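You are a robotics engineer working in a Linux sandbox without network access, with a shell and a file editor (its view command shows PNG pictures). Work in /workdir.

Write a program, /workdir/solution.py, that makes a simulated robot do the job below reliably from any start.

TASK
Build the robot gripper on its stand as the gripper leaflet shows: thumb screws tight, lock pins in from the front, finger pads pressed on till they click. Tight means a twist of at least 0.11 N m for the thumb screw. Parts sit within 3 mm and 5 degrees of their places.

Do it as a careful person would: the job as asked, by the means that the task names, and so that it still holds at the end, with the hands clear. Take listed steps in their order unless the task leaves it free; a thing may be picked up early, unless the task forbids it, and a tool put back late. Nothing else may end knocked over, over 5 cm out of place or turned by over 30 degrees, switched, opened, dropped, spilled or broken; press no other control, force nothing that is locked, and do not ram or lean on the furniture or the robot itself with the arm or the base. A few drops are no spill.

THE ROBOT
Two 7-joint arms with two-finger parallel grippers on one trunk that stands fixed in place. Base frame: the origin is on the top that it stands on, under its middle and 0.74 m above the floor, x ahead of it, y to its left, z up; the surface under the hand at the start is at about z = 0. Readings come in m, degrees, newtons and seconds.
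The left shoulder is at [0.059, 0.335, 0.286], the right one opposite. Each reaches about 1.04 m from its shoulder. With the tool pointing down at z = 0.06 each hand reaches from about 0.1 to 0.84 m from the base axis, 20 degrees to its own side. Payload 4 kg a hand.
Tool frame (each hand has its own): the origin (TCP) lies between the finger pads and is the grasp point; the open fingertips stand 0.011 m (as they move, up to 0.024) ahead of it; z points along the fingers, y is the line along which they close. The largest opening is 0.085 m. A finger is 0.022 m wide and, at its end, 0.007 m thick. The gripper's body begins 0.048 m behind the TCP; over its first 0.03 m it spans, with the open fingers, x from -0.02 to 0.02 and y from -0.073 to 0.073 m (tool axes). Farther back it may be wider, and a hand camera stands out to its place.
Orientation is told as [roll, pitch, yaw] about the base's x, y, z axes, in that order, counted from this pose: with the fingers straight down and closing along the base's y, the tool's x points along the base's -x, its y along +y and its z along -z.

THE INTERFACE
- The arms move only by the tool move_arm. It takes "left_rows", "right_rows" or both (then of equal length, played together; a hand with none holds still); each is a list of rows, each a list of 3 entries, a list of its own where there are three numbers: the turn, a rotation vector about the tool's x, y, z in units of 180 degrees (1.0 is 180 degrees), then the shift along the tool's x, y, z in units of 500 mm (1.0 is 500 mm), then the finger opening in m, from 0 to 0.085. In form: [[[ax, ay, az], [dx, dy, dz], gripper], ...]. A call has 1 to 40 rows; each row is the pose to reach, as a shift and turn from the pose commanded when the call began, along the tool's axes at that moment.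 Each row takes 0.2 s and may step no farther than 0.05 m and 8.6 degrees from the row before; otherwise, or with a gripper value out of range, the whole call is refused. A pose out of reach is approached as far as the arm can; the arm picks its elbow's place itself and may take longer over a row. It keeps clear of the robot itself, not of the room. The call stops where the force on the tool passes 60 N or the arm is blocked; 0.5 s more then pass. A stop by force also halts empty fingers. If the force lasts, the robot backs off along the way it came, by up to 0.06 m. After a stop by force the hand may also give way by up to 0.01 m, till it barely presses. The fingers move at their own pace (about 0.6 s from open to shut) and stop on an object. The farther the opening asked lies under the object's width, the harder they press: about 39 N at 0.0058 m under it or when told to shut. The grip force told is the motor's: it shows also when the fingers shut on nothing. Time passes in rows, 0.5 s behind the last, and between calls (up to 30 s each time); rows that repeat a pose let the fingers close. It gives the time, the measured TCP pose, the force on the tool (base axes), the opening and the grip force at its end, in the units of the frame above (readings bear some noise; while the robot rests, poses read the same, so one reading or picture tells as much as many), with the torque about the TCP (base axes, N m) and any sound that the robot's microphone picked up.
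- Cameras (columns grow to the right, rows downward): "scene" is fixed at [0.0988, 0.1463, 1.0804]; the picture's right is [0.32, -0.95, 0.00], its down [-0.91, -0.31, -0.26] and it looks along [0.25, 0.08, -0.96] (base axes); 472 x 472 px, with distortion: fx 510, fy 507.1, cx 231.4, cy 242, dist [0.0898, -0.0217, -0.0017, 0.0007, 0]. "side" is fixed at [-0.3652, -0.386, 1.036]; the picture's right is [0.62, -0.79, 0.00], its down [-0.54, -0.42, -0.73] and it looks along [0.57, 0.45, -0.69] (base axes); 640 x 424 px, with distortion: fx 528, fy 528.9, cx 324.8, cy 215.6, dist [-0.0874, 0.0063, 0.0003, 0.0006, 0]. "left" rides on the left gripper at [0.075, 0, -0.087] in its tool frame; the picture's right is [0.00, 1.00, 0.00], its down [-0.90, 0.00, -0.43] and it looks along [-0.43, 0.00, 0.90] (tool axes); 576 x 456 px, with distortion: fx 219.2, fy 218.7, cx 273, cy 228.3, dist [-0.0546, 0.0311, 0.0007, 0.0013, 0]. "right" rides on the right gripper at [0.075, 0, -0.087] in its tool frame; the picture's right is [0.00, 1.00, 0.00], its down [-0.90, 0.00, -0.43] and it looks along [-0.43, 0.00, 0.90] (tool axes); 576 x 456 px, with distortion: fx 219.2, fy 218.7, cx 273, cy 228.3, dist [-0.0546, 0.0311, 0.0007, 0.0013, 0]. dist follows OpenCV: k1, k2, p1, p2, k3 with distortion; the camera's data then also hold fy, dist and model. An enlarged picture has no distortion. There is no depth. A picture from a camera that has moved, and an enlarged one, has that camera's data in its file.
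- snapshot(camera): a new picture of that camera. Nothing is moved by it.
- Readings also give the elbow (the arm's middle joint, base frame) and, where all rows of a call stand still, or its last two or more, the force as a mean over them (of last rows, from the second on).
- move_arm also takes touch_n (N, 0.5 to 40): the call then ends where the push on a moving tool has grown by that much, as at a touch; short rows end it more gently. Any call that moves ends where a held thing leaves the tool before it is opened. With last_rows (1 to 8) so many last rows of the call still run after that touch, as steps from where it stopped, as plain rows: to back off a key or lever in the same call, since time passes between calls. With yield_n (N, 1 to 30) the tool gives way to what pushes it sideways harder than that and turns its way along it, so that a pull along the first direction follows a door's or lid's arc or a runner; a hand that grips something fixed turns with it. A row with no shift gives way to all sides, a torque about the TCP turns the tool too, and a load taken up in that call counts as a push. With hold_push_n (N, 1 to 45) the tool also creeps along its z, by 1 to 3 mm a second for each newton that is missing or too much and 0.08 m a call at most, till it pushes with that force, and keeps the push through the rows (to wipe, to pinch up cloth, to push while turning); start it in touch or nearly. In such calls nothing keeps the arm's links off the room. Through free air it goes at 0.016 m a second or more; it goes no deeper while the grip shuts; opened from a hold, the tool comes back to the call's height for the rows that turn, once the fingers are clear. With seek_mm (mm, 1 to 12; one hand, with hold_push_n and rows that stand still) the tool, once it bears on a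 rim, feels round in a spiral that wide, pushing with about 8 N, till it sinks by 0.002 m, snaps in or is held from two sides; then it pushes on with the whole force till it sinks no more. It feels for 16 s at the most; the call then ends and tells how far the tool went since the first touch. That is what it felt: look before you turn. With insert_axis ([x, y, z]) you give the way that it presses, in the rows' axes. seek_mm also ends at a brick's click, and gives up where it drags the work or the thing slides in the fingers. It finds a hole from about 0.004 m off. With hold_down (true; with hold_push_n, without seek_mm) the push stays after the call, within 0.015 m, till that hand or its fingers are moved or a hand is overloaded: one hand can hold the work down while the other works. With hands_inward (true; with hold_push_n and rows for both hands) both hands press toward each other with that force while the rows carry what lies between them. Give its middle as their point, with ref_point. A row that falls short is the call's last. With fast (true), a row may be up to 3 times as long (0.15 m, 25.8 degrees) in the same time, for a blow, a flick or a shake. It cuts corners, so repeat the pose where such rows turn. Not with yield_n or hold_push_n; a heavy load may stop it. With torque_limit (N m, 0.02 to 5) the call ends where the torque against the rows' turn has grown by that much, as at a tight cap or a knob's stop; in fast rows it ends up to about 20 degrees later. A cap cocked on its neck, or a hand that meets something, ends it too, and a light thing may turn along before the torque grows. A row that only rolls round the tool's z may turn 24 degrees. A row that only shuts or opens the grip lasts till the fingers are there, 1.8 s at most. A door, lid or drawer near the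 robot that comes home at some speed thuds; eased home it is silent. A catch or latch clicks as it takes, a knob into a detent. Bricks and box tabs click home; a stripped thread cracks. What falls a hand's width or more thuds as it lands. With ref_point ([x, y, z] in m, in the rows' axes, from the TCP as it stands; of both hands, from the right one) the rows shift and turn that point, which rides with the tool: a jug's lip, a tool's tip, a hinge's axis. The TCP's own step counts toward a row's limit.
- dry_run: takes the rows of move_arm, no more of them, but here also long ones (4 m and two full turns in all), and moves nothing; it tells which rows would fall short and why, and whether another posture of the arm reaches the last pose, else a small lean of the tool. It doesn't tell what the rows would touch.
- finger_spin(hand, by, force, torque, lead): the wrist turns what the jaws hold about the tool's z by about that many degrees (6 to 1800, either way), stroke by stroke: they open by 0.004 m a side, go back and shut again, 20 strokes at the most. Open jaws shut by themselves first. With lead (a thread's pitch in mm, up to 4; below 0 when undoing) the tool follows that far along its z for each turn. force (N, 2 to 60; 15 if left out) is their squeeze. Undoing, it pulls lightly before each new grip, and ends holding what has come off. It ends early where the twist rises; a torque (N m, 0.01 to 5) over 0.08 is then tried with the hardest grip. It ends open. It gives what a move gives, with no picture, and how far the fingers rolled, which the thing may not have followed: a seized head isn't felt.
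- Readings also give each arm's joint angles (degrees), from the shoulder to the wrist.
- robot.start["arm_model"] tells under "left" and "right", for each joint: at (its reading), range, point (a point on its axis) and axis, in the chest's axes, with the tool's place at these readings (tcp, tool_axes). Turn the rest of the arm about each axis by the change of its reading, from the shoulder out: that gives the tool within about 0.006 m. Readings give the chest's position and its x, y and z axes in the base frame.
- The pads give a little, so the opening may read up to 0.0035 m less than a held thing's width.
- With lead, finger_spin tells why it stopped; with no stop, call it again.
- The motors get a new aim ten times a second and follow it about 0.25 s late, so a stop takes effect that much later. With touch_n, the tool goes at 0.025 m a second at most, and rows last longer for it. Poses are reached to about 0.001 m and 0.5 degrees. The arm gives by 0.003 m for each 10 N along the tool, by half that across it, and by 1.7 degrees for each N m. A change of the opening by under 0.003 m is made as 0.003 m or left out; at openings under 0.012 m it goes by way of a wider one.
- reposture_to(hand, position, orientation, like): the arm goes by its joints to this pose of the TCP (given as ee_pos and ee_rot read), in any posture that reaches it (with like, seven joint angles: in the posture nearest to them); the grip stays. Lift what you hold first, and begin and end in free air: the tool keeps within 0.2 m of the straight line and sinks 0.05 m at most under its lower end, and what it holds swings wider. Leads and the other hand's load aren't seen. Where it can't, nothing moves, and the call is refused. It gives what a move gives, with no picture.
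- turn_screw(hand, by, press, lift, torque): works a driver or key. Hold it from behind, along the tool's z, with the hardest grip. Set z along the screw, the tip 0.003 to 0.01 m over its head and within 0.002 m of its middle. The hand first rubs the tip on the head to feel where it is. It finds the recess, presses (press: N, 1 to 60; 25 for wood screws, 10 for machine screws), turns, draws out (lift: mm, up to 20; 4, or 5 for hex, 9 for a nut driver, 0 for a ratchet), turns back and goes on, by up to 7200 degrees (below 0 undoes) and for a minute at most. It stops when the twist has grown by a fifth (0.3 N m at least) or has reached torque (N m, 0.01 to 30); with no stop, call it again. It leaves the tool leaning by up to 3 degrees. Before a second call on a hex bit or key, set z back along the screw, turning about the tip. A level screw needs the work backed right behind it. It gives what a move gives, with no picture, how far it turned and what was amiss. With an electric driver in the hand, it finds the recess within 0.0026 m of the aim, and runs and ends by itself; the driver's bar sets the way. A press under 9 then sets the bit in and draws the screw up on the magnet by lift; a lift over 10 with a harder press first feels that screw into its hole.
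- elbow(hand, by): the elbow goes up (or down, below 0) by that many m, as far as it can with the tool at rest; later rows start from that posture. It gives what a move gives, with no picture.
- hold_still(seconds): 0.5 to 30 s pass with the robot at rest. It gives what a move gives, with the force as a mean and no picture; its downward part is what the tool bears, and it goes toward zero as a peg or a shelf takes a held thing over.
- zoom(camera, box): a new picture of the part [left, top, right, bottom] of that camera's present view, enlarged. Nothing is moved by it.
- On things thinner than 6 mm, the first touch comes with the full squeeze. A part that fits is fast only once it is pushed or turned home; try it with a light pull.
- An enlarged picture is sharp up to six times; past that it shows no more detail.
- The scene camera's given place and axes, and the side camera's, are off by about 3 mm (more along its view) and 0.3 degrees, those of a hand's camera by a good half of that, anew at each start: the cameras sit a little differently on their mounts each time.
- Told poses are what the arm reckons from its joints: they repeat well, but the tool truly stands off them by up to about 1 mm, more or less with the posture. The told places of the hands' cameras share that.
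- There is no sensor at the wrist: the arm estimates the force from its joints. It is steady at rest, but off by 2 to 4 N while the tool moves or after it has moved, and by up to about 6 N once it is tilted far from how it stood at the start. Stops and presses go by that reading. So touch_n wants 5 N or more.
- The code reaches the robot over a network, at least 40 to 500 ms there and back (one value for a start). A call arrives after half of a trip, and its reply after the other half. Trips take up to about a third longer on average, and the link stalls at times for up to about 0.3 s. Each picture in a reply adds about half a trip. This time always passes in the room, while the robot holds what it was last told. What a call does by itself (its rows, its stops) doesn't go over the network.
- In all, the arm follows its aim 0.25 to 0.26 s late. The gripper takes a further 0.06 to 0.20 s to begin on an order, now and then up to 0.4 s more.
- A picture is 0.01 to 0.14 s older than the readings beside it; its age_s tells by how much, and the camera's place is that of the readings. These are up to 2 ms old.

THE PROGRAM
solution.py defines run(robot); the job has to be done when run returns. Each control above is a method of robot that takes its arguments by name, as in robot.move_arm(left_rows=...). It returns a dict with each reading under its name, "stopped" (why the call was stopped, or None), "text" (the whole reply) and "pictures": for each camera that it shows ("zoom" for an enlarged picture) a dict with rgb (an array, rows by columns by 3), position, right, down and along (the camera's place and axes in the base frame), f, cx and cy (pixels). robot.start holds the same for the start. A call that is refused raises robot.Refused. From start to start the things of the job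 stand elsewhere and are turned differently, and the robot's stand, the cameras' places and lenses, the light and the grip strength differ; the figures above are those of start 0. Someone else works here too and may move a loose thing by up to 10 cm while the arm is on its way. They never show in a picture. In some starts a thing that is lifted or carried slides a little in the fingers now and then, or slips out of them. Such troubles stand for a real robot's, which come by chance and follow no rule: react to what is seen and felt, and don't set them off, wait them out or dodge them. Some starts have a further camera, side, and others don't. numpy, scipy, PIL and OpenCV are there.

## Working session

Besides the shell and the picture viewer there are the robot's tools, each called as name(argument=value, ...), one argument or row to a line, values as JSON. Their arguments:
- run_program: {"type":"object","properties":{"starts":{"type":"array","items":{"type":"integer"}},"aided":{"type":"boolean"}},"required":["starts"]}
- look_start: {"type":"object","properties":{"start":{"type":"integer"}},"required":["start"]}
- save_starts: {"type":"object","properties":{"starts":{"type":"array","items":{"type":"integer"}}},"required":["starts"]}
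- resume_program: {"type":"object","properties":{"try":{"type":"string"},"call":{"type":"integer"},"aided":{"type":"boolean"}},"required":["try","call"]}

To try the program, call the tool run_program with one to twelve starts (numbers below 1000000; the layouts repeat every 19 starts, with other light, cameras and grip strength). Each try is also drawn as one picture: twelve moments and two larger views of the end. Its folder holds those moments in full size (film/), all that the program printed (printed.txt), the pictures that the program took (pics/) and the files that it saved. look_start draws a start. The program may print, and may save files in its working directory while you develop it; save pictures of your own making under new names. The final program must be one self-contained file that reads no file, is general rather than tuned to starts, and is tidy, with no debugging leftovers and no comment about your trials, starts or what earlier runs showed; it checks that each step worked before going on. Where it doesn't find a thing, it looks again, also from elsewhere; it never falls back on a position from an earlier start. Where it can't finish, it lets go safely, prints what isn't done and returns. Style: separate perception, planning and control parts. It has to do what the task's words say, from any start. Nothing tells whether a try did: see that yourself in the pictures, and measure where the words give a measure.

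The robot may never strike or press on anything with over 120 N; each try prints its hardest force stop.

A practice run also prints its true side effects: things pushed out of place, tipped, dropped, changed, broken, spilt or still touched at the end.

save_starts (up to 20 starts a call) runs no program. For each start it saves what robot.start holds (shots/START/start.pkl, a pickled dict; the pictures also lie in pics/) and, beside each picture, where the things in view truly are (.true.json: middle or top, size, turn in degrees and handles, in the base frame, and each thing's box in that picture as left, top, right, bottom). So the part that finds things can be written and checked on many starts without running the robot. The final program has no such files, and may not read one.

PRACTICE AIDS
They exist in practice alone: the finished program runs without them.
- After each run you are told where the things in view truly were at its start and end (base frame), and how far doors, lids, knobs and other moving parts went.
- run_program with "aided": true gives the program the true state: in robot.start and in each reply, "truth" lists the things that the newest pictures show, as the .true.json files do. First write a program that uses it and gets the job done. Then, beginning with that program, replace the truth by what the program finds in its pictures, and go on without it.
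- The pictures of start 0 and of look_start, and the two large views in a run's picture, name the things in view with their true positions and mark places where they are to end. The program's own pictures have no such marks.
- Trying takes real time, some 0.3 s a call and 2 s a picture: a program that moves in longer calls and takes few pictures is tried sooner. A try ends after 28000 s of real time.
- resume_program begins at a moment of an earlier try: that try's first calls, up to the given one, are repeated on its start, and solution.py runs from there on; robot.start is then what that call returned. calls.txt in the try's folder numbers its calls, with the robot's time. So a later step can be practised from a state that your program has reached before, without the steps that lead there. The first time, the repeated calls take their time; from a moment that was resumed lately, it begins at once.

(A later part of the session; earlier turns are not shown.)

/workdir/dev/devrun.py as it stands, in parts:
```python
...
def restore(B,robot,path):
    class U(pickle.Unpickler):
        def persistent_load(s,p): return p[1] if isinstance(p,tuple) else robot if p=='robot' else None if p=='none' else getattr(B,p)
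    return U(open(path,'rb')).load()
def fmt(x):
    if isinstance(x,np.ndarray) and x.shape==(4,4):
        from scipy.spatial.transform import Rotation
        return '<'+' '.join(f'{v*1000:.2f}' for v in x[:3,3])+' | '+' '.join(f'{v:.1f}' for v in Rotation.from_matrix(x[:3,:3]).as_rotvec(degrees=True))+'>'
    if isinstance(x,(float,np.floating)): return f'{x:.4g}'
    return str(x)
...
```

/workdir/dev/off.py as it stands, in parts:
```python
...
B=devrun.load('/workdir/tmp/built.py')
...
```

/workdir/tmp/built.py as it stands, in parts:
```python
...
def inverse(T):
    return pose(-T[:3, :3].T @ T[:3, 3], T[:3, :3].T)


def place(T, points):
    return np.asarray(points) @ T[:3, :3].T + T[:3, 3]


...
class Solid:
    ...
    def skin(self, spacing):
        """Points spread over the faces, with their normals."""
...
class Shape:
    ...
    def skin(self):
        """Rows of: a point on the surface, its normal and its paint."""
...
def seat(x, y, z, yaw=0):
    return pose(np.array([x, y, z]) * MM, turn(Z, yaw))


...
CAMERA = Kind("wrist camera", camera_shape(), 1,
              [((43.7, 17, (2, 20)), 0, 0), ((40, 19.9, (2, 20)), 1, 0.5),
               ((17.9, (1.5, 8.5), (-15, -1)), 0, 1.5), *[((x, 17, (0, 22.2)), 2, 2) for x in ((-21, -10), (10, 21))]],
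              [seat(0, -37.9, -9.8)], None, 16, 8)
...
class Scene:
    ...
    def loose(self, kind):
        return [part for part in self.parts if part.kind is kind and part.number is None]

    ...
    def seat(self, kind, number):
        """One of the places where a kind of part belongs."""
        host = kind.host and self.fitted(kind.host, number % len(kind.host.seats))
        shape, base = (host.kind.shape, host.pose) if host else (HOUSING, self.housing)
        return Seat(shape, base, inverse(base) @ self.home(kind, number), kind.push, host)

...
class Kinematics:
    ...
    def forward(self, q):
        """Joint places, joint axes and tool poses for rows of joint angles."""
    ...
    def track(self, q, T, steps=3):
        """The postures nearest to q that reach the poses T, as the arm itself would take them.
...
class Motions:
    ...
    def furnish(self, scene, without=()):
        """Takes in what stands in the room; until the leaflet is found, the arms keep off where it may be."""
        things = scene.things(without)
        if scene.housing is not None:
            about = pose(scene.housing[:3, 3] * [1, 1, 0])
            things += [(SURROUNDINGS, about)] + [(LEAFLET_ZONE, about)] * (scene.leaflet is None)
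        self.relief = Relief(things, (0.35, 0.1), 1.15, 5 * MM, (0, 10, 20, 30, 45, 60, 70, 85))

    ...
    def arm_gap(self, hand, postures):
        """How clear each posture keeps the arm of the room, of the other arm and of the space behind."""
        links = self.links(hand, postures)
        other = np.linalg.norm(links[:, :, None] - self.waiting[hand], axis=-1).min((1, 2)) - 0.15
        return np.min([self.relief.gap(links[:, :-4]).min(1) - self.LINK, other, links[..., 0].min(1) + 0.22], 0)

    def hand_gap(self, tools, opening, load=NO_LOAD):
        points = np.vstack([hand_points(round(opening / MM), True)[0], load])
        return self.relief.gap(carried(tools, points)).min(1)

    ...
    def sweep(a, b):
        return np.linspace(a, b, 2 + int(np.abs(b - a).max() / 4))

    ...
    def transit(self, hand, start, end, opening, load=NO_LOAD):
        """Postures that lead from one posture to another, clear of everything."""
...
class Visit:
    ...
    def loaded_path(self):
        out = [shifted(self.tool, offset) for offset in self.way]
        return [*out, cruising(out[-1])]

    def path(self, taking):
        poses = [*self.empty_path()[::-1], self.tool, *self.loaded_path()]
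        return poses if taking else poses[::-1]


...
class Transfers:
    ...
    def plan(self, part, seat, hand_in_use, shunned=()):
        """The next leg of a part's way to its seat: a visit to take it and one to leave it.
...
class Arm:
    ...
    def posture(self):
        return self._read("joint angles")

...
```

```bash
cd /workdir; cat dev/m42_handle.py dev/m50_job.py
```

```text
from m41_hands import *
# ---8<---
class Handling:
    """One part's trip in one hand: taking it, carrying it, and laying it down or putting it in.

    held is the part's pose in the tool's frame for as long as the fingers have it, and hold a picture of that;
    seen tells whether the last picture bore it out, aloft whether the part touches nothing else.
    """

    def __init__(self, shop, part, visit):
        self.shop, self.scene, self.part, self.kind = shop, shop.scene, part, part.kind
        self.arm, self.visit, self.held, self.width = shop.arms[visit.hand], visit, None, None
        self.hold, self.seen, self.aloft = None, True, False

    @property
    def grip(self):
        return Grips([(inverse(self.held), self.visit.width, 0)])

    def _view_past(self, shape, T):
        return self.arm.view_of(shape, T, held=[(self.kind.shape, self.held)])

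    def _picture(self):
        T = self.arm.pose @ self.held
        return Hold(self.kind.shape, self.held, self.arm.view_of(self.kind.shape, T, 0.006), self.arm.pose,
                    self.scene.near(T[:3, 3], self.kind.shape.radius + 0.12, [self.part]))

    def _approach(self):
        """Brings the open fingers round the part, measuring it on the way."""
        arm, part, visit = self.arm, self.part, self.visit
        self.shop.bring(visit.hand, visit.empty_path()[1], visit.posture)
        arm.set_opening(visit.opening)
        likeness, planned, views = inverse(part.pose) @ visit.part_pose, part.pose, []

        def look():
            views.append(arm.view_of(self.kind.shape, part.pose, 0.008))
            if not self.scene.remeasure(part, views):
                raise Lost(part, "isn't where it was")
            visit.part_pose = part.pose @ likeness

        if arm.has_in_sight(part.middle):
            look()
        arm.move(visit.empty_path()[0])
        look()
        distance, degrees = apart(planned, part.pose)
        if distance > 0.006 or degrees > 12:
            raise Trouble(f"the {self.kind.name} lies otherwise than planned for")
        arm.move(visit.tool @ pose((0, 0, -0.03)))
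        arm.move(visit.tool, step=0.004, touch_n=8)
        look()
        arm.move(visit.tool)

    def _close(self, opening=0.0):
        self.arm.set_opening(opening)
        self.width = self.arm.width
        if not -0.004 < self.width - self.visit.width < 0.002:
            self.held = None
            raise Trouble(f"the fingers didn't close on the {self.kind.name} as planned")
        if self.held is None:
            self.held = centred(inverse(self.arm.pose) @ self.visit.part_pose, self.visit.grip, self.visit.width)
            self.hold = self._picture()

    def _draw_out(self):
        """Draws a pin out of its block in a light grip, watching that it doesn't bind and drag the loose board."""
        arm, start, way = self.arm, self.visit.tool, self.visit.way[0]
        mouth = self.scene.holder_of(self.part).pose[:3, 3]
        self._close(self.visit.width - 1.2 * MM)
        arm.try_move(shifted(start, way / 2), step=0.003)
        if self.scene.board_drag(mouth, arm.view(Arm.WHOLE), way / 2) > 0.008:
            arm.try_move(start, step=0.003, touch_n=8)
            self.check_width()
            raise Trouble(f"the {self.kind.name} binds in its holder")
        if not any(arm.try_move(shifted(start, way), step=0.003) for _ in range(3)):
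            raise Trouble(f"the {self.kind.name} doesn't come out of its holder")
        self._close()

    def take(self):
        self._approach()
        if self.kind is PIN and self.scene.holder_of(self.part):
            self._draw_out()
        else:
            self._close()
            if not self.arm.try_move(*[shifted(self.visit.tool, offset) for offset in self.visit.way],
                                     step=0.006, touch_n=25):
                self.check_width()
                self.arm.try_move(self.visit.tool, step=0.003, touch_n=10)
                raise Trouble(f"the {self.kind.name} doesn't come free")
        self.aloft = True
        self.check_hold(refine=True)
        self.arm.rise()

    def nudge(self):
        """Grips a fitted part, slides it along the visit's way and lets go."""
        arm, visit = self.arm, self.visit
        self.shop.bring(visit.hand, visit.empty_path()[1], visit.posture)
        arm.set_opening(visit.opening)
        arm.move(visit.empty_path()[0])
        seen = arm.view_of(SEAT_FRAME, self.part.pose)
        visit.part_pose = seen.camera @ inverse(self.scene.anchored(seen).camera) @ visit.part_pose
        arm.move(visit.tool @ pose((0, 0, -0.03)))
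        arm.move(visit.tool, step=0.004, touch_n=8)
        arm.set_opening(0)
        arm.try_move(shifted(arm.aim, visit.way[0]), step=0.001, touch_n=15)
        self._back_off()

    def check_width(self):
        self.part.pose = self.arm.pose @ self.held
        if self.arm.width < min(self.width - 0.004, 0.004):
            self.held, self.aloft = None, False
            raise Lost(self.part, "has slipped out of the fingers")

    def check_hold(self, refine=False):
        """Makes sure that the part is still in the fingers, and measures it anew if it has slid."""
        self.check_width()
        hold = self._picture()
        unmoved = hold.matches(self.hold)
        self.seen = unmoved or hold.follow(self.hold)
        if unmoved and refine:
            hold.refine()
        if self.seen and (refine or not unmoved):
            self.hold, self.held, self.part.pose = hold, hold.held, hold.pose

    def suits(self, visit):
        """Whether the part sits in the fingers as a visit was planned for."""
        distance, degrees = apart(inverse(self.held), visit.grip)
        return self.seen and distance < 2 * MM and degrees < 4

    def carry(self, visit):
        self.visit = visit
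        load = place(self.held, self.kind.shape.skin[::10, :3])
        self.shop.motions.furnish(self.scene, [self.part])
        self.shop.bring(visit.hand, visit.loaded_path()[-1], visit.posture, load)
        self.check_hold()

    def tool_for(self, T, height=0.0):
        """The pose of the tool that brings the part to a pose, or to some height along that pose's z."""
        return T @ pose((0, 0, height)) @ inverse(self.held)

    def _back_off(self):
        """Opens the fingers and draws them back and up; gives pictures of the part as it is left."""
        self.arm.set_opening(self.visit.opening)
        views = [self.arm.view_of(self.kind.shape, self.part.pose)]
        back = self.arm.aim @ pose((0, 0, -Visit.BACK))
        self.arm.move(self.arm.aim @ pose((0, 0, -0.02)), step=0.01)
        self.arm.move(back)
        views.append(self.arm.view_of(self.kind.shape, self.part.pose, 0.008))
        self.arm.rise()
        return views

    def release(self):
        self.part.pose, self.held, self.aloft = self.arm.pose @ self.held, None, False
        return self._back_off()

    def lay_down(self):
        """Sets the carried part down on the bench, feeling for it."""
        low = shifted(self.visit.tool, -0.002 * Z)
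        self.arm.move(shifted(low, (0.02 + self.kind.shape.radius) * Z))
        self.check_hold()
        if self.arm.try_move(shifted(low, 0.008 * Z), step=0.003, touch_n=8):
            self.arm.try_move(low, step=0.0012, touch_n=5)
        self.aloft = False
        self.check_width()
        if not self.scene.remeasure(self.part, self.release(), 4 * MM):
            raise Lost(self.part, "didn't stay where it was laid")

    def _short_of(self, goal):
        """How far the part still is from a pose, along the way in."""
        return float(((self.arm.pose @ self.held)[:3, 3] - goal[:3, 3]) @ goal[:3, 2])

    def _back_out(self, goal, height):
        self.arm.move(shifted(self.arm.aim, goal[:3, 2] * (height - self._short_of(goal))), step=0.003)

    def _offer(self, goal):
        """Moves the lined-up part in till it meets a light force."""
        self.arm.move(self.tool_for(goal, self.kind.travel + 0.002))
        self.arm.try_move(self.tool_for(goal, -0.001), step=0.0015, touch_n=6)
        note("touch", self._short_of(goal), inverse(goal) @ self.arm.pose @ self.held)

    def _probe(self, goal):
        """Finds the height of a level hole by straight touches, which don't twist a pin in the fingers."""
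        for rise in (0, -1.4, 1.4, -2.8, 2.8):
            self._offer(shifted(goal, rise * MM * Z))
            if self._short_of(goal) < self.kind.travel - 0.003:
                return True
            self._back_out(goal, self.kind.travel + 0.002)
        return False

    def _insert(self, goal, push):
        """Puts the lined-up part in; true if it went all the way."""
        kind, arm, snaps = self.kind, self.arm, self.arm.snaps
        if kind is PIN:
            entered = self._probe(goal)
        else:
            self._offer(goal)
            if self._short_of(goal) > kind.falls + kind.snaps + 0.0015:
                arm.seek(-goal[:3, 2], 8)
                note("seek", self._short_of(goal), inverse(goal) @ arm.pose @ self.held)
            entered = self._short_of(goal) < kind.snaps + 0.003
        if entered and push > 8 and arm.snaps == snaps:
            arm.press(-goal[:3, 2], push)
            note("push", self._short_of(goal), inverse(goal) @ arm.pose @ self.held)
        self.part.clicked = arm.snaps > snaps
        self.check_width()
        note("end", self._short_of(goal), inverse(goal) @ arm.pose @ self.held)
        return self.part.clicked or self._short_of(goal) < kind.falls + 0.0025

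    def put_in(self, seat):
        """Puts the carried part into a seat or holder, measuring both just before it.

        Gives pictures of the part as it is left; None if it is back up in the air instead.
        """
        likeness = inverse(seat.pose) @ self.visit.part_pose @ pose((0, 0, -self.kind.falls))
        clear, views = self.kind.travel + 0.006, [self._view_past(SEAT_FRAME, seat.pose)]
        self.scene.measure_seat(seat, views, [self.part])
        self.arm.move(self.tool_for(seat.pose @ likeness, clear))
        self.check_hold()
        if self.suits(self.visit):
            self.scene.measure_seat(seat, [*views, self._view_past(SEAT_FRAME, seat.pose)], [self.part])
            self.aloft = False
            if self._insert(seat.pose @ likeness, seat.push):
                return self.release()
            self._back_out(seat.pose @ likeness, clear)
            self.aloft = True
        self.arm.rise()
        self.check_hold()
        return None


def tighten(shop, seat):
    """Turns a screw that stands in its hole till it is tight, holding it high to keep off the rack's post."""
    grip = pose((0, 0, 0.0295 + fingertip(0.02)), TOOL_DOWN)
    tools = [seat.pose @ pose(rotation=turn(Z, yaw)) @ grip for yaw in range(0, 360, 30)]
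    shop.motions.furnish(shop.scene)
    hand, tool, posture = shop.motions.reach(shop.postures, tools)
    arm, offset = shop.bring(hand, cruising(tool), posture), inverse(seat.pose) @ tool
    arm.set_opening(0.03)
    views = [arm.view_of(SEAT_FRAME, seat.pose)]
    arm.move(shifted(tool, 0.04 * Z))
    shop.scene.measure_seat(seat, views + [arm.view_of(SEAT_FRAME, seat.pose)])
    tight = False
    for _ in range(6):
        arm.move(pose((seat.pose @ offset)[:3, 3], arm.aim[:3, :3]), step=0.005, touch_n=10)
        tight = "twist" in arm.spin(720, lead=0.7, torque=0.18)
        if tight:
            break
    arm.rise()
    return tight


def centred(held, grip, width):
    """A part's pose in the tool's frame once the pads have closed on it and squared it up."""
    pivot = np.array([0, 0, fingertip(width) - 0.006])
    spin = Rotation.align_vectors([Y], [held[:3, :3] @ grip[:3, 1]])[0].as_matrix()
    T = pose(pivot + spin @ (held[:3, 3] - pivot), spin @ held[:3, :3])
    return shifted(T, -Y * (T @ grip)[1, 3])
from m42_handle import *
# ---8<---
# ============================================================================
# The job
# ============================================================================


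class Job:
    """The leaflet's steps, one part after the other."""

    ATTEMPTS = 9

    def __init__(self, robot):
        self.shop = Workshop(robot)
        self.scene = self.shop.scene
        self.transfers = Transfers(self.shop.motions, self.scene)
        self.handling, self.astray = None, []

    def prepare(self):
        self.shop.find_stand()
        self.shop.take_stock()

    def next_part(self, kind, seat):
        for yaw in (180, 90):
            if not self.scene.loose(kind):
                self.shop.take_stock(yaw)
        if not self.scene.loose(kind):
            raise Unfinished(f"no {kind.name} is found")
        return min(self.scene.loose(kind), key=lambda part: np.linalg.norm(part.middle - seat.pose[:3, 3]))

    def deliver(self, visit=None, stop=None):
        """Leaves the held part in a seat or holder, planning anew if it slides; failing that, on the bench.

        Gives the seat or holder that it is in.
        """
        handling, part, hand = self.handling, self.handling.part, self.handling.arm.hand
        for _ in range(3 if stop else 0):
            if not handling.suits(visit):
                visit = handling.seen and self.transfers.seat_site(part, stop, handling.grip).best_visit([hand], False)
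            if not visit:
                break
            handling.carry(visit)
            views = handling.put_in(stop) if handling.suits(visit) else None
            if views:
                if not stop.push and not self.scene.remeasure(part, views):
                    raise Lost(part, "didn't stay in its holder")
                return stop
        if stop:
            raise Trouble(f"the {part.kind.name} doesn't go in")
        handling.carry(visit if visit and handling.suits(visit) else self.transfers.set_aside(part, hand, handling.grip))
        if handling.seen and not handling.suits(handling.visit):
            handling.carry(self.transfers.set_aside(part, hand, handling.grip))
        handling.lay_down()
        return None

    def move_on(self, part, seat, shunned):
        """Takes a part one leg on its way; true if that leg ends in its seat."""
        taking, leaving, stop = self.transfers.plan(part, seat, self.shop.in_use, shunned)
        self.handling = Handling(self.shop, part, taking)
        self.handling.take()
        return self.deliver(leaving, stop) is seat

    def let_go(self):
        """Puts down what a hand still holds, and lifts the hands clear."""
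        handling = self.handling
        if handling and handling.aloft:
            handling.check_width()
            handling.arm.rise()
            self.deliver()
        elif handling and handling.held is not None:
            handling.release()
        self.handling = None
        self.shop.lift_hands()

    def recover(self):
        """Clears up after trouble: empties the hands and looks for the parts that have gone astray."""
        self.let_go()
        while self.astray:
            self.shop.find_again(self.astray.pop())

    def standing_out(self, part, number):
        """How far a part stands out of its seat, by a look from two sides; a rack in the wrong tooth counts so too."""
        misfit = self.scene.misfit(part, number, self.shop.look_at_assembly())
        note("misfit", misfit)
        if misfit is None:
            raise Lost(part, "isn't seen in its seat")
        if part.kind is PINION:
            self.scene.slide_jaws(self.scene.closed + np.radians(heading(misfit[:3, 0])) * PITCH_RADIUS)
        if part.kind is RACK and number == 0:
            self.scene.slide_jaws(self.scene.closed + misfit[0, 3])
        elif part.kind is RACK and abs(misfit[0, 3]) > 0.0032:
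            return abs(misfit[0, 3])
        return misfit[2, 3] + part.kind.shape.radius * np.radians(max(0.0, angle(misfit[:3, 2], Z) - 2))

    def secure(self, part, number, tolerance):
        """Checks a part that has been put in, and tightens it if it is a screw; true if it is home."""
        proud = self.standing_out(part, number)
        if part.kind is SCREW and proud < SCREW.falls + 0.0025:
            if not tighten(self.shop, self.scene.seat(SCREW, number)):
                return False
            proud = self.standing_out(part, number)
        home = proud < tolerance or (part.clicked and proud < 0.003)
        if home:
            part.number, part.pose = number, self.scene.home(part.kind, number)
        return home

    def persist(self, step, attempts):
        """Tries a step till it tells that it is done, clearing up after each trouble; false if it never does.

        The step gets the number of the attempt and the tool's poses at which something went wrong.
        """
        shunned = []
        for attempt in range(attempts):
            try:
                self.recover()
                if step(attempt, shunned):
                    return True
            except Lost as lost:
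                print(f"Looking again: {lost}.")
                self.astray += [lost.part] * (lost.part.number is None)
            except Trouble as trouble:
                print(f"Trying again: {trouble}.")
                shunned += [self.handling.visit.tool] if self.handling else []
        return False

    def fit_part(self, kind, number):
        def step(attempt, shunned):
            seat = self.scene.seat(kind, number)
            part, tolerance = self.next_part(kind, seat), 0.0018 if attempt < 4 else 0.0025
            return ((seat.holds(part) and self.secure(part, number, tolerance))
                    or (self.move_on(part, seat, shunned) and self.secure(part, number, tolerance)))

        if not self.persist(step, self.ATTEMPTS):
            raise Unfinished(f"the {kind.name} couldn't be fitted")

    def centre_jaws(self, tolerance):
        """Slides the jaws back to their places, if they have left them."""
        def step(attempt, shunned):
            note("closed", self.scene.closed)
            if abs(self.scene.closed) < tolerance:
                return True
            handles = [self.scene.fitted(PAD, n) or self.scene.fitted(FINGER, n) or self.scene.fitted(RACK, n)
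                       for n in (attempt % 2, 1 - attempt % 2)]
            for part in filter(None, handles):
                slide = self.scene.closed + np.sign(self.scene.closed) * BACKLASH / 2
                visit = self.transfers.nudge(part, -slide * part.pose[:3, 0])
                if visit:
                    self.handling = Handling(self.shop, part, visit)
                    self.handling.nudge()
                    self.scene.slide_jaws(0.0)
                    self.shop.look_at_assembly()
                    return False
            return True

        self.persist(step, 4)

    def undone(self):
        """The (kind, number) pairs of the seats that are still empty, in the leaflet's order."""
        return [(kind, number) for kind in STEPS for number in range(len(kind.seats))
                if not self.scene.fitted(kind, number)]

    def build(self):
        for kind, number in self.undone():
            self.fit_part(kind, number)
            if kind is not PINION:
                self.centre_jaws(0.002)
        self.centre_jaws(0.0008)

    def withdraw(self):
        """Lets go of everything and takes both hands well clear."""
        def step(*_):
            for arm in self.shop.arms.values():
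                self.shop.park(arm)
            return True

        self.astray = []
        self.persist(step, 4)

    def work(self):
        try:
            self.prepare()
            self.build()
        except (Trouble, Unfinished) as reason:
            print(f"Giving up: {reason}.")
        self.withdraw()
        names = [kind.name for kind, _ in self.undone()]
        print(f"Not done: {', '.join(names)}." if names else "The gripper is built.")


def run(robot):
    Job(robot).work()
```

```bash
cd /workdir; cat dev/off.py dev/lg dev/ov dev/ed.py; ls runs/028_start10/*.pkl runs/028_start11/*.pkl runs/028_start7/*.pkl; dev/lg 028_start10 | tail -50
```

```text
"""dev only: rebuilds views of a run offline"""
import sys; sys.path.insert(0,'/workdir/dev')
import devrun,glob,re,os,json,cv2,numpy as np
from devrun import fmt
B=devrun.load('/workdir/tmp/built.py')
class Run:
    def __init__(s,run):
        s.d=f'/workdir/runs/{run}'; s.log=open(s.d+'/log.txt').read()
        s.calls=[int(m) for m in re.findall(r'^#(\d+) zoom',s.log,re.M)]
        s.fs=sorted(glob.glob(s.d+'/pics/*_zoom.png'),key=lambda f:int(os.path.basename(f).split('_')[0]))[-len(s.calls):]
    def job(s,n):
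        k=max(int(re.search(r'state_(\d+)',f).group(1)) for f in glob.glob(s.d+'/state_*.pkl') if int(re.search(r'state_(\d+)',f).group(1))<=n)
        return devrun.restore(B,None,f'{s.d}/state_{k}.pkl')
    def view(s,n,job=None):
        job=job or s.job(n); f=s.fs[s.calls.index(n)]; j=json.load(open(f[:-4]+'.json')); rgb=cv2.imread(f)[...,::-1].copy()
        told=B.pose(j['position'],np.array([j['right'],j['down'],j['along']]).T)
        best=None
        for m in re.finditer(r'^#(\d+) \w+ ([lr]) .*?> (\S+) (\S+) (\S+) \| (\S+) (\S+) (\S+) F .*? w([\d.]+)',s.log,re.M):
            if int(m.group(1))>n: break
            v=list(map(float,m.groups()[2:])); T=B.pose(np.array(v[:3])/1000,B.Rotation.from_euler('xyz',v[3:6],degrees=True).as_matrix()@B.TOOL_DOWN)
            if np.linalg.norm((T@B.NOMINAL_MOUNT)[:3,3]-told[:3,3])<0.006: best=(m.group(2),T,v[6]/1000)
        arm=job.shop.arms['left' if best[0]=='l' else 'right']
        v=B.View(dict(rgb=rgb,f=j['f'],cx=j['cx'],cy=j['cy']),best[1]@arm.mount,[(B.hand_shape(best[2]),best[1])]); v.rgb=rgb; v.n=n; v.tool=best[1]; return v
def draw(v,things,colours=((255,0,255),(0,255,0),(0,255,255))):
    im=v.rgb[...,::-1].copy()
    for k,(shape,T) in enumerate(things):
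        eye=B.place(B.inverse(T),v.eye); p,a,w=shape.outline(eye,shape.edges_facing(eye)); P=B.place(T,p); P=P[v.open_to(P)]
        for q in v.project(P)[0]: cv2.circle(im,(int(q[0]*16),int(q[1]*16)),13,colours[k%len(colours)],-1,cv2.LINE_AA,4)
    return im
def show(ims,cols=3,k=.75):
    ims=[cv2.resize(i,None,fx=k,fy=k,interpolation=cv2.INTER_AREA) for i in ims]
    h=max(i.shape[0] for i in ims);w=max(i.shape[1] for i in ims); cols=min(cols,len(ims))
    M=np.zeros((h*((len(ims)+cols-1)//cols),w*cols,3),np.uint8)
    for k,i in enumerate(ims): M[k//cols*h:k//cols*h+i.shape[0],k%cols*w:k%cols*w+i.shape[1]]=i
    cv2.imwrite('/workdir/tmp/a.png',M)
#!/bin/bash
# usage: lg run_dir [from-pattern] [to-pattern] : the log without plain moves (ALL=1: everything, FIT=1: with fits)
f=/workdir/runs/$1/log.txt
awk -v a="${2:-.}" -v b="${3:-ZZZZ}" '$0~a&&!on{on=1;print;next} on&&$0~b{exit} on' $f | grep -Ev '^#[0-9]+ zoom' | if [ -n "$ALL" ]; then cat; elif [ -n "$FIT" ]; then grep -E '^(==|!!|  \* [^ls]|  \* seek|  \* like 0.[0-7]|  \. |Trace|  File|[a-zA-Z])|STOP|hold_| fing [lr] |REFUSED|ound|click|thud'; else grep -E '^(==|!!|  \* [^ls]|  \* seek|  \* like 0.[0-7]|  \. .* e=0\.[0-5]|  \. held (None|.*True)|Trace|[a-zA-Z])|STOP|hold_| fing [lr] |REFUSED|ound|click|thud'; fi | cut -c1-${W:-190}
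#!/usr/bin/env python
# usage: ov run first last [cols] [scale] : montage of overlays (or ov run n1,n2,n3)
import sys,glob,cv2,numpy as np,os
run=sys.argv[1]; fs=sorted(glob.glob(f'/workdir/runs/{run}/ov/*.jpg')); num=lambda f:int(os.path.basename(f)[:4])
if ',' in sys.argv[2]: ns=[int(x) for x in sys.argv[2].split(',') if x]; fs=[f for f in fs if num(f) in ns]; rest=sys.argv[3:]
else: fs=[f for f in fs if int(sys.argv[2])<=num(f)<=int(sys.argv[3])]; rest=sys.argv[4:]
cols=int(rest[0]) if rest else 3; k=float(rest[1]) if len(rest)>1 else 0.75
ims=[cv2.resize(cv2.imread(f),None,fx=k,fy=k,interpolation=cv2.INTER_AREA if k<1 else cv2.INTER_CUBIC) for f in fs]
h=max(i.shape[0] for i in ims);w=max(i.shape[1] for i in ims); cols=min(cols,len(ims))
M=np.zeros((h*((len(ims)+cols-1)//cols),w*cols,3),np.uint8)
for k,i in enumerate(ims): M[k//cols*h:k//cols*h+i.shape[0],k%cols*w:k%cols*w+i.shape[1]]=i
cv2.imwrite('/workdir/tmp/a.png',M)
"""dev only: small edits"""
import glob
def path(f): return glob.glob(f'/workdir/dev/{f}*.py')[0]
def sub(f,a,b,n=1):
    f=path(f); s=open(f).read(); assert s.count(a)>=1,(f,a); assert n==0 or s.count(a)==1,('many',f,a); open(f,'w').write(s.replace(a,b))
def span(f,a,b,new):
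    f=path(f); s=open(f).read(); i=s.index(a); j=s.index(b,i+1) if b else len(s); open(f,'w').write(s[:i]+new+s[j:])
runs/028_start10/state_127.pkl
runs/028_start10/state_163.pkl
runs/028_start10/state_2.pkl
runs/028_start10/state_200.pkl
runs/028_start10/state_258.pkl
runs/028_start10/state_321.pkl
runs/028_start10/state_363.pkl
runs/028_start10/state_402.pkl
runs/028_start10/state_446.pkl
runs/028_start10/state_486.pkl
runs/028_start10/state_527.pkl
runs/028_start10/state_567.pkl
runs/028_start10/state_601.pkl
runs/028_start10/state_637.pkl
runs/028_start10/state_90.pkl
runs/028_start11/state_107.pkl
runs/028_start11/state_2.pkl
runs/028_start11/state_342.pkl
runs/028_start11/state_37.pkl
runs/028_start11/state_403.pkl
runs/028_start11/state_456.pkl
runs/028_start11/state_542.pkl
runs/028_start11/state_72.pkl
runs/028_start7/state_111.pkl
runs/028_start7/state_2.pkl
runs/028_start7/state_40.pkl
runs/028_start7/state_76.pkl
  * press 0.0004163 13.13 0
  * press 0.001509 17.03 1
  * push 0.0004372 <-0.31 -0.39 0.44 | 0.1 -0.1 -0.2>
  * end 0.0004372 <-0.31 -0.39 0.44 | 0.1 -0.1 -0.2>
  * misfit <0.58 -0.50 0.22 | -0.1 1.4 0.1>
  * closed 0.001745
==== sensor 0 (state_567) cpu 54
== plan sensor left w=12.0 tilt 0>0 to=seat grip <0.00 10.00 43.00 | 127.3 127.3 0.0> 0.9s
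  * touch -0.001058 <-0.15 -0.75 -1.06 | -0.1 0.1 0.3>
  * end -0.001058 <-0.15 -0.75 -1.06 | -0.1 0.1 0.3>
  * misfit <0.04 0.27 0.90 | 0.3 0.3 -0.9>
  * closed 0.001767
==== sensor 1 (state_601) cpu 57
== plan sensor left w=12.0 tilt 1>0 to=seat grip <0.00 10.00 43.00 | 127.3 127.3 0.0> 0.8s
#623 move l n13 d18.0 g0 touch=6 > 315.4 -2.4 102.7 | 0.1 0.1 -0.2 F -1.4 1.2 1.4 w12.0  STOP row 6 touch
  * touch 0.01341 <-0.13 -0.63 13.41 | 0.1 0.0 -0.2>
#624 move l n5 d0.0 g0 hold_=8 seek_=2 > 315.5 -2.7 87.7 | 0.4 -0.2 -0.4 F -0.7 5.0 7.0 w12.0  the left: [0.0, -0.0003, 0.0]
#625 move l n6 d6.0 g0 touch=3 > 315.1 -2.7 87.7 | 0.3 -0.2 0.1 F -1.4 2.1 0.7 w12.0  STOP row 4 touch
  * seek -0.001541 <-0.25 -0.62 -1.54 | -0.2 -0.2 0.1>
  * end -0.001541 <-0.25 -0.62 -1.54 | -0.2 -0.2 0.1>
  * misfit <-0.30 -0.21 0.22 | -0.3 -0.1 0.2>
  * closed 0.001749
==== wrist camera 0 (state_637) cpu 60
== plan wrist camera left w=17.9 tilt 1>0 to=bench grip <0.00 20.93 -14.00 | 69.3 69.3 -69.3> 2.2s
== plan wrist camera left w=43.7 tilt 30>60 to=holder grip <0.00 17.05 20.84 | 90.7 -90.7 52.4> 0.7s
!! Trying again: no clear way for the arm.
#684 move l n7 d8.0 g0 touch=5 > 525.3 283.8 28.1 | -0.1 -30.1 -90.1 F -0.9 0.1 1.2 w44.1  STOP row 7 touch
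== plan wrist camera left w=43.7 tilt 30>60 to=holder grip <0.00 17.05 20.84 | 90.7 -90.7 52.4> 0.9s
!! Trying again: no clear way for the arm.
#711 move l n7 d8.0 g0 touch=5 > 525.4 284.3 26.9 | -0.1 -30.1 -90.2 F -0.3 -1.7 1.7 w44.1  STOP row 7 touch
== plan wrist camera left w=43.7 tilt 30>60 to=holder grip <0.00 17.05 20.84 | 90.7 -90.7 52.4> 0.7s
!! Trying again: no clear way for the arm.
#738 move l n7 d8.0 g0 touch=5 > 525.1 283.6 27.5 | -0.1 -30.1 -90.2 F 0.6 0.3 1.7 w44.1  STOP row 7 touch
== plan wrist camera left w=43.7 tilt 30>60 to=holder grip <0.00 17.05 20.84 | 90.7 -90.7 52.4> 0.7s
!! Trying again: no clear way for the arm.
#765 move l n7 d8.0 g0 touch=5 > 525.5 283.7 26.9 | -0.1 -30.1 -90.2 F -1.5 -0.3 -0.3 w44.1  STOP row 7 touch
== plan wrist camera left w=43.7 tilt 30>60 to=holder grip <0.00 17.05 20.84 | 90.7 -90.7 52.4> 0.8s
!! Trying again: no clear way for the arm.
#792 move l n7 d8.0 g0 touch=5 > 525.2 283.5 27.3 | -0.1 -30.1 -90.2 F -1.0 -0.4 1.2 w44.1  STOP row 7 touch
== plan wrist camera left w=43.7 tilt 30>60 to=holder grip <0.00 17.05 20.84 | 90.7 -90.7 52.4> 0.8s
!! Trying again: no clear way for the arm.
#819 move l n7 d8.0 g0 touch=5 > 525.1 283.7 27.1 | -0.1 -30.1 -90.2 F -1.4 0.4 0.4 w44.1  STOP row 7 touch
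== plan wrist camera left w=43.7 tilt 30>60 to=holder grip <0.00 17.05 20.84 | 90.7 -90.7 52.4> 0.8s
!! Trying again: no clear way for the arm.
#846 move l n7 d8.0 g0 touch=5 > 525.3 283.5 27.6 | -0.1 -30.1 -90.1 F -1.1 -0.5 2.3 w44.1  STOP row 7 touch
== plan wrist camera left w=43.7 tilt 30>60 to=holder grip <0.00 17.05 20.84 | 90.7 -90.7 52.4> 0.7s
!! Trying again: no clear way for the arm.
!! Giving up: the wrist camera couldn't be fitted.
#873 move l n7 d8.0 g0 touch=5 > 525.1 284.6 27.6 | 0.1 -30.1 -90.2 F 0.0 0.2 0.3 w44.1  STOP row 7 touch
!! Not done: wrist camera.
```

```bash
cd /workdir; cat > tmp/t1.py <<'E'
import sys; sys.path.insert(0,'/workdir/dev')
from off import *
np.set_printoptions(precision=3,suppress=True,linewidth=160)
job=devrun.restore(B,None,'/workdir/runs/028_start10/state_637.pkl')
sc=job.scene; m=job.shop.motions; m.furnish(sc)
part=sc.loose(B.CAMERA)[0]; seat=sc.seat(B.CAMERA,0)
a,b,stop=job.transfers.plan(part,seat,'left')
part.pose=b.part_pose
a,b,stop=job.transfers.plan(part,seat,'left')
print(a.hand,a.posture,b.posture,fmt(b.loaded_path()[-1]))
arm=m.arms[a.hand]
q=a.posture[None]
for T in a.path(True): q,ok=arm.track(q,T[None],5)
print(q,ok)
m.furnish(sc,[part])
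load=B.place(B.inverse(a.grip),B.CAMERA.shape.skin[::10,:3])
sw=m.sweep(q[0],b.posture); tools=arm.forward(sw)[2]
print(m.arm_gap(a.hand,sw)); print(m.hand_gap(tools,0.044,load)); print(tools[:,:3,3])
print(m.arm_gap('right',job.shop.arms['right'].posture[None]), job.shop.arms['right'].posture)
try: print(m.transit(a.hand,q[0],b.posture,0.044,load))
except Exception as e: print(e)
E
python tmp/t1.py; ALL=1 dev/lg 028_start10 '#664' '#686' | head -40
```

```text
left [-11.19   42.231   0.096  68.121 -22.131  90.471 -44.774] [  93.857   51.782  -19.049   74.818   54.362  105.261 -145.236] <169.99 -129.26 220.00 | -144.1 -28.7 -83.2>
[[ -9.037  39.652  -0.211  73.141 -22.8    87.338 -45.96 ]] [ True]
[ 0.035  0.035  0.035  0.035  0.035  0.035  0.035  0.035  0.035  0.035  0.035  0.035  0.035  0.035  0.035  0.035  0.035  0.035  0.035  0.035  0.035  0.02
 -0.005 -0.005 -0.014 -0.007  0.014]
[ 0.07   0.06   0.045  0.045  0.03   0.045  0.03   0.03   0.03   0.02   0.01   0.     0.    -0.001 -0.001  0.    -0.001  0.     0.01   0.03   0.045  0.06
  0.07   0.07   0.045  0.045  0.045]
[[ 0.534  0.281  0.22 ]
 [ 0.521  0.258  0.213]
 [ 0.507  0.236  0.207]
 [ 0.493  0.217  0.201]
 [ 0.48   0.199  0.196]
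 [ 0.466  0.182  0.192]
 [ 0.452  0.167  0.188]
 [ 0.44   0.152  0.185]
 [ 0.427  0.139  0.182]
 [ 0.415  0.126  0.18 ]
 [ 0.404  0.113  0.179]
 [ 0.393  0.101  0.178]
 [ 0.383  0.088  0.178]
 [ 0.373  0.075  0.178]
 [ 0.362  0.062  0.179]
 [ 0.352  0.048  0.181]
 [ 0.342  0.034  0.182]
 [ 0.33   0.019  0.184]
 [ 0.318  0.003  0.187]
 [ 0.305 -0.013  0.19 ]
 [ 0.291 -0.03   0.193]
 [ 0.276 -0.046  0.197]
 [ 0.258 -0.064  0.201]
 [ 0.239 -0.081  0.205]
 [ 0.218 -0.097  0.21 ]
 [ 0.195 -0.114  0.215]
 [ 0.17  -0.129  0.22 ]]
[0.035] [  1.  -20.1   0.5  60.1   0.3  74.9  31.9]
no clear way for the arm
#664 repo l   > 548.9 306.7 219.4 | -0.2 -30.2 -119.5 F -0.7 -0.1 -0.9 w28.3 q=[-11, 42, 1, 68, -23, 90, -45] 
#665 move l n1 d0.0 g55  > 548.9 306.7 219.3 | -0.1 -30.1 -119.5 F -0.7 -0.1 -1.0 w54.4  
  . camera n=1 e=0.79 p=1.00 s=1.00 by <-0.43 -0.75 -0.27 | -1.9 0.3 -0.3>
  . camera n=1 e=0.77 p=1.00 s=1.00 by <0.17 -0.16 -0.14 | -0.0 -0.4 0.0>
#667 move l n4 d141.8 g55  > 549.7 306.0 78.6 | 0.1 -30.0 -119.6 F -1.0 -1.9 -1.3 w54.4  
  . camera n=2 e=0.81 p=0.96 s=1.00 by <-0.10 1.02 0.04 | -0.7 0.4 -0.3>
  . camera n=2 e=0.81 p=0.96 s=1.00 by <0.09 0.06 -0.05 | -0.0 -0.3 -0.0>
#669 move l n1 d29.0 g55  > 542.3 293.1 53.9 | 0.1 -30.0 -119.7 F -0.6 -0.5 -0.7 w54.4  
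#670 move l n8 d30.0 g55 touch=8 > 534.6 280.5 28.0 | 0.0 -30.0 -119.7 F 0.0 -1.0 -0.2 w54.4  
  . camera n=3 e=0.83 p=0.96 s=1.00 by <0.03 0.15 0.17 | -0.5 0.1 -0.1>
  . camera n=3 e=0.82 p=0.96 s=1.00 by <0.06 -0.02 -0.11 | -0.0 -0.2 0.0>
#672 move l n1 d0.2 g55  > 534.6 280.6 28.0 | 0.1 -30.0 -119.6 F 0.0 -1.1 -0.2 w54.4  
#673 move l n1 d0.0 g0  > 534.6 280.5 28.1 | 0.0 -30.0 -119.6 F -0.1 -1.1 -0.1 w44.1  
#675 move l n4 d20.0 g0 touch=25 > 533.6 280.3 46.9 | 0.0 -30.0 -119.6 F -1.1 -0.9 -1.5 w44.1  
  * like 0.9378
  . held <-0.20 0.03 -0.01 | -0.0 0.2 0.1>
#677 move l n5 d172.4 g0  > 533.7 280.3 219.9 | 0.0 -30.0 -119.6 F -1.3 -1.0 -2.3 w44.1  
!! Trying again: no clear way for the arm.
#678 move l n1 d0.0 g0  > 534.0 280.5 219.9 | 0.0 -30.0 -119.6 F -1.4 -1.0 -2.0 w44.1  
#679 repo l   > 525.6 283.7 220.0 | -0.1 -30.1 -90.1 F -0.9 -1.0 -0.4 w44.1 q=[-12, 30, 2, 91, -32, 70, -62] 
  * like 0.9761
#681 move l n4 d144.3 g0  > 525.3 284.4 75.2 | -0.1 -30.1 -90.2 F -1.3 -1.1 0.7 w44.1  
  * like 0.9844
#683 move l n15 d42.3 g0 touch=8 > 525.2 283.7 32.7 | -0.1 -30.1 -90.1 F -1.0 -0.5 0.3 w44.1  
#684 move l n7 d8.0 g0 touch=5 > 525.3 283.8 28.1 | -0.1 -30.1 -90.1 F -0.9 0.1 1.2 w44.1  STOP row 7 touch
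#685 move l n1 d0.0 g55  > 525.2 283.8 28.0 | -0.1 -30.1 -90.1 F -0.9 -0.1 0.8 w54.8  
```

```bash
cd /workdir; grep -h -B3 -A1 "REFUSED" runs/02[5-8]_start*/log.txt | grep -v '^  [.*]' | cut -c1-330 | head -70; cat dev/harness.py | head -50
```

```text
#446 move l n5 d175.8 g0  > 153.0 511.6 220.0 | -14.9 0.0 12.7 F -0.2 -1.1 -2.8 w12.7  
#447 reposture_to REFUSED it found no way there; nothing moved {'position': [0.293, 0.227, 0.22], 'orientation': [0.002, 0.003, 0.044], 'like': [-55.82, 11.204, -87.743, 123.367, 13.4, 56.911, 140.694]}
#448 move l n40 d188.7 g0  > 279.7 372.1 203.7 | 7.6 -4.8 139.4 F -1.3 1.0 0.6 w12.7  
--
#55 move l n4 d154.9 g0  > 207.7 295.4 220.2 | -0.1 30.0 -68.8 F -0.4 1.2 -0.7 w16.0  
#56 reposture_to REFUSED it found no way there; nothing moved {'position': [0.308, 0.406, 0.22], 'orientation': [0.01, 29.994, 90.069], 'like': [-42.835, 13.946, 0.366, 116.986, -22.64, 72.009, 144.604]}
#57 move l n40 d46.4 g0  > 244.9 319.7 205.4 | 4.6 -23.7 -178.0 F 0.2 1.4 -0.9 w16.0  
--
#742 move l n4 d145.5 g0  > 123.7 119.8 219.8 | 0.1 -6.5 176.8 F -0.5 2.2 -0.3 w44.0  
#743 reposture_to REFUSED it found no way there; nothing moved {'position': [0.258, 0.36, 0.22], 'orientation': [-0.006, -7.009, -179.935], 'like': [-89.812, 21.859, -100.984, 126.01, 21.585, 67.174, -23.37]}
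#744 move l n39 d275.4 g0  > 257.5 360.8 220.6 | 0.0 -7.1 -180.0 F 0.4 1.7 -0.2 w44.0  
#745 reposture_to REFUSED it found no way there; nothing moved {'position': [0.258, 0.36, 0.22], 'orientation': [-0.006, -7.009, -179.935], 'like': [-89.812, 21.859, -100.984, 126.01, 21.585, 67.174, -23.37]}
#746 zoom
--
#848 repo r   > 541.6 -8.2 560.5 | 43.7 -12.6 -52.4 F 0.1 -0.8 -0.7 w84.8 q=[40, 8, 1, 68, 11, 60, 92] 
#849 repo r   > 399.4 -328.8 789.9 | 65.0 -1.7 -89.1 F -0.4 -0.5 0.0 w84.8 q=[2, -20, 0, 60, 1, 75, 91] 
#850 reposture_to REFUSED it found no way there; nothing moved {'position': [0.27, 0.385, 0.241], 'orientation': [-2.26, -26.921, -31.031], 'like': [-54.082, -12.412, 0.896, 137.259, -31.475, 59.753, -76.225]}
#851 move l n20 d567.2 g29  > 269.8 383.8 240.8 | -2.3 -27.1 -30.9 F 1.1 0.2 -0.1 w28.3  
--
==== cover 0 (state_107) cpu 14
== plan cover right w=54.0 tilt 2>0 to=seat grip <0.00 0.00 17.41 | 0.0 180.0 0.0> 0.8s
#108 repo l   > 399.0 328.3 791.3 | -61.8 -26.4 76.3 F 1.0 -1.0 0.3 w85.2 q=[2, -20, 1, 60, 1, 75, 119] 
#109 reposture_to REFUSED it found no way there; nothing moved {'position': [0.432, -0.254, 0.22], 'orientation': [1.684, -0.225, 84.863], 'like': [10.962, 16.2, 0.239, 104.451, -0.847, 60.904, -105.446]}
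#110 move r n24 d576.8 g21  > 431.7 -254.2 220.0 | 1.6 -0.4 84.9 F 0.2 -1.0 -0.3 w20.4  
--
#284 move r n1 d0.0 g85  > 415.8 -1.0 192.9 | 7.3 -10.6 -91.2 F 0.8 -0.3 0.9 w84.8  
#285 zoom
#286 repo r   > 398.8 -329.2 791.5 | 49.7 49.3 -122.7 F 2.2 -1.1 -0.5 w84.8 q=[1, -20, 0, 60, 1, 75, 33] 
#287 reposture_to REFUSED it found no way there; nothing moved {'position': [0.454, 0.009, 0.194], 'orientation': [-3.832, -11.688, 61.203], 'like': [46.451, 32.21, 0.044, 85.28, 13.791, 63.044, 66.438]}
#288 move l n28 d679.2 g85  > 454.1 9.3 193.7 | -3.9 -11.8 61.1 F -0.4 0.4 -0.5 w85.2  
--
#555 move r n5 d175.4 g0  > 175.0 -92.2 220.4 | -0.2 56.6 89.2 F 0.7 0.6 -0.9 w19.2  
#556 reposture_to REFUSED it found no way there; nothing moved {'position': [0.167, 0.069, 0.22], 'orientation': [-0.0, -60.0, -30.0], 'like': [91.901, 48.585, -19.944, 82.415, 48.024, 105.676, 26.43]}
#557 move r n40 d131.7 g0  > 179.4 40.1 219.7 | 34.9 -54.0 -78.5 F -0.1 -2.0 -1.7 w19.2  
--
#55 move l n4 d158.7 g0  > 268.9 417.8 219.6 | -26.6 27.8 81.5 F -1.0 0.2 -3.6 w15.9  
#56 reposture_to REFUSED it found no way there; nothing moved {'position': [0.26, 0.38, 0.155], 'orientation': [10.723, -17.327, 175.603], 'like': [-51.551, 21.052, -41.067, 124.467, 8.727, 59.331, 7.061]}
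#57 move l n36 d75.8 g0  > 259.7 379.5 155.4 | 10.6 -17.2 175.6 F -1.4 0.8 -3.0 w15.9  
--
#79 repo r   > 545.7 -23.3 561.9 | 30.8 -32.5 -25.0 F 0.6 0.0 -1.1 w85.3 q=[37, 9, 0, 66, 11, 64, 125] 
#80 repo r   > 398.1 -329.5 792.1 | 60.5 -31.0 -73.3 F 0.8 -1.2 -1.3 w85.3 q=[1, -20, 1, 60, 0, 75, 125] 
#81 reposture_to REFUSED it found no way there; nothing moved {'position': [0.319, 0.334, 0.243], 'orientation': [-2.51, -26.914, -31.003], 'like': [-29.83, -12.126, 1.239, 136.853, -33.232, 49.386, -96.634]}
#82 move l n20 d554.4 g21  > 318.8 334.3 242.6 | -2.5 -26.9 -31.0 F -1.3 1.0 -3.1 w20.8  
--
#111 move l n2 d40.0 g17  > 357.9 273.7 159.5 | 0.0 -0.2 179.8 F -3.3 1.0 -2.1 w16.5  
#112 zoom
#113 move l n2 d60.9 g17  > 358.0 273.7 219.7 | 0.0 -0.2 179.8 F -1.5 1.5 -0.8 w16.5  
#114 reposture_to REFUSED it found no way there; nothing moved {'position': [0.399, 0.329, 0.791], 'orientation': [20.234, 63.233, -157.56], 'like': [0.0, -20.0, 0.0, 60.0, 0.0, 75.0, -9.9]}
#115 move l n27 d575.5 g17  > 398.4 329.3 792.2 | 20.6 63.2 -157.2 F -1.8 -0.5 -1.7 w16.5  
--
#404 move l n5 d173.7 g0  > 201.4 202.3 219.5 | 14.9 -0.1 -11.1 F -2.2 0.0 -0.6 w12.7  
#405 reposture_to REFUSED it found no way there; nothing moved {'position': [0.293, 0.349, 0.22], 'orientation': [-15.016, 0.013, -0.31], 'like': [-22.707, 0.235, 0.717, 126.495, -15.832, 60.407, -147.553]}
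#406 move l n40 d87.8 g0  > 239.2 279.9 202.3 | -8.0 -12.3 -142.0 F 0.1 1.7 -0.2 w12.7  
--
#727 repo r   > 545.2 -23.6 562.8 | 30.8 -32.5 -25.2 F 0.4 0.0 -2.7 w85.3 q=[36, 9, -2, 66, 12, 64, 125] 
#728 repo r   > 399.1 -328.3 791.4 | 60.4 -31.0 -73.8 F -0.9 -1.3 -1.8 w85.3 q=[0, -20, 0, 60, 0, 75, 125] 
#729 reposture_to REFUSED it found no way there; nothing moved {'position': [0.319, 0.334, 0.243], 'orientation': [-2.51, -26.914, -31.003], 'like': [-29.83, -12.126, 1.239, 136.853, -33.232, 49.386, -96.634]}
#730 move l n20 d554.3 g29  > 318.3 333.2 242.5 | -2.3 -26.9 -31.1 F -1.8 0.3 -1.5 w28.4  
--
== plan wrist camera left w=43.7 tilt 24>15 to=bench grip <0.00 20.16 16.40 | 80.2 -80.2 61.5> 2.8s
#625 repo r   > 398.9 -328.2 791.4 | 64.9 -7.1 -86.6 F 1.2 -0.6 0.9 w85.2 q=[0, -20, 0, 60, 0, 75, 98] 
#626 repo l   > 456.4 -24.3 524.2 | -18.5 -34.0 2.6 F -0.2 0.7 0.4 w84.8 q=[47, 6, -2, 73, 14, 66, 132] 
#627 reposture_to REFUSED it found no way there; nothing moved {'position': [0.113, -0.223, 0.22], 'orientation': [8.813, -21.9, -51.888], 'like': [96.23, 30.837, 0.033, 86.271, 26.226, 56.114, 120.491]}
#628 move l n24 d500.8 g85  > 152.3 -222.6 248.0 | 6.4 -23.1 -46.6 F 0.7 1.6 0.1 w84.8  left hand out of reach, approached as far as the arm can: row 22 (row 22: the arm would meet the other arm; short by 0.007 m and 1.0 degrees)
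!! Trying again: the left hand didn't get where it should (None).
== plan wrist camera left w=43.7 tilt 38>30 to=bench grip <0.00 18.55 18.24 | 90.7 90.7 -52.4> 1.2s
#629 reposture_to REFUSED it found no way there; nothing moved {'position': [0.104, -0.211, 0.22], 'orientation': [-10.213, 36.697, 125.277], 'like': [71.259, 37.228, -51.023, 100.312, 73.929, 69.671, -101.55]}
#630 move l n40 d49.3 g85  > 131.6 -198.8 214.9 | -31.7 -2.0 60.5 F -1.7 0.3 -0.2 w84.8  left hand out of reach, approached as far as the arm can: row 35 (row 35: the arm would meet the other arm; short by 0.002 m and 6.0 degrees)
--
#199 move l n5 d170.6 g0  > 178.7 159.8 219.8 | -8.7 -29.6 -165.8 F -0.2 -1.8 -0.9 w19.7  
"""dev only: a proxy round the robot that logs calls and keeps pictures"""
import re,pickle,time,os,numpy as np
np.set_printoptions(precision=4,suppress=True,linewidth=200)
class Proxy:
    def __init__(s,robot,first=0):
        s._r=robot; s.start=robot.start; s.Refused=robot.Refused; s.n=first; s.logf=open('log.txt','w'); s.last=robot.start
    def say(s,*a): print(*a,file=s.logf,flush=True)
    def __getattr__(s,name):
        f=getattr(s._r,name)
        def call(**k):
            s.n+=1
            try: r=f(**k)
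            except s.Refused as e:
                s.say(f'#{s.n} {name} REFUSED {e}',{a:np.round(b,3).tolist() for a,b in k.items() if a in('position','orientation','like')}); raise
            h=k.get('hand') or ('left' if 'left_rows' in k else 'right' if 'right_rows' in k else None)
            if h:
                s.last=r
                o={a:(np.round(b,3).tolist() if isinstance(b,(list,float)) else b) for a,b in k.items() if not a.endswith('_rows') and a not in('hand','position','orientation','like')}
                rows=k.get(h+'_rows')
                d=f"n{len(rows)} d{np.linalg.norm(rows[-1][1])*500:.1f} g{rows[-1][2]*1000:.0f}" if rows else ''
                t=' '.join(l for l in r['text'].split('\n') if not l.startswith(('left_','right_','time','chest')) and 'joints allow' not in l)
                t=re.sub(r'stopped in (row \d+) \(\w+ hand\):',r'STOP \1',t); t=re.sub(r'; the commanded pose.*?(got|one)','',t).replace('the force on the tool changed by as much as was asked','touch').replace(' tool went since the first touch','').replace('it sank and bears again, or is held from two sides','sank/held')
                J=lambda v:' '.join(f'{x:.1f}' for x in v)
                o=' '.join(f'{a[:5]}={b}' for a,b in o.items() if a!='insert_axis')
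                s.say(f"#{s.n} {name[:4]} {h[0]} {d} {o} > {J(np.array(r[h+'_ee_pos'])*1000)} | {J(r[h+'_ee_rot'])} F {J(r[h+'_force'])} w{r[h+'_width']*1000:.1f}",
                      f"q={np.round(r[h+'_joint angles']).astype(int).tolist()}" if name[0]=='r' else '', t[:500])
            else: s.say(f'#{s.n} {name}')
            return r
        return call
```

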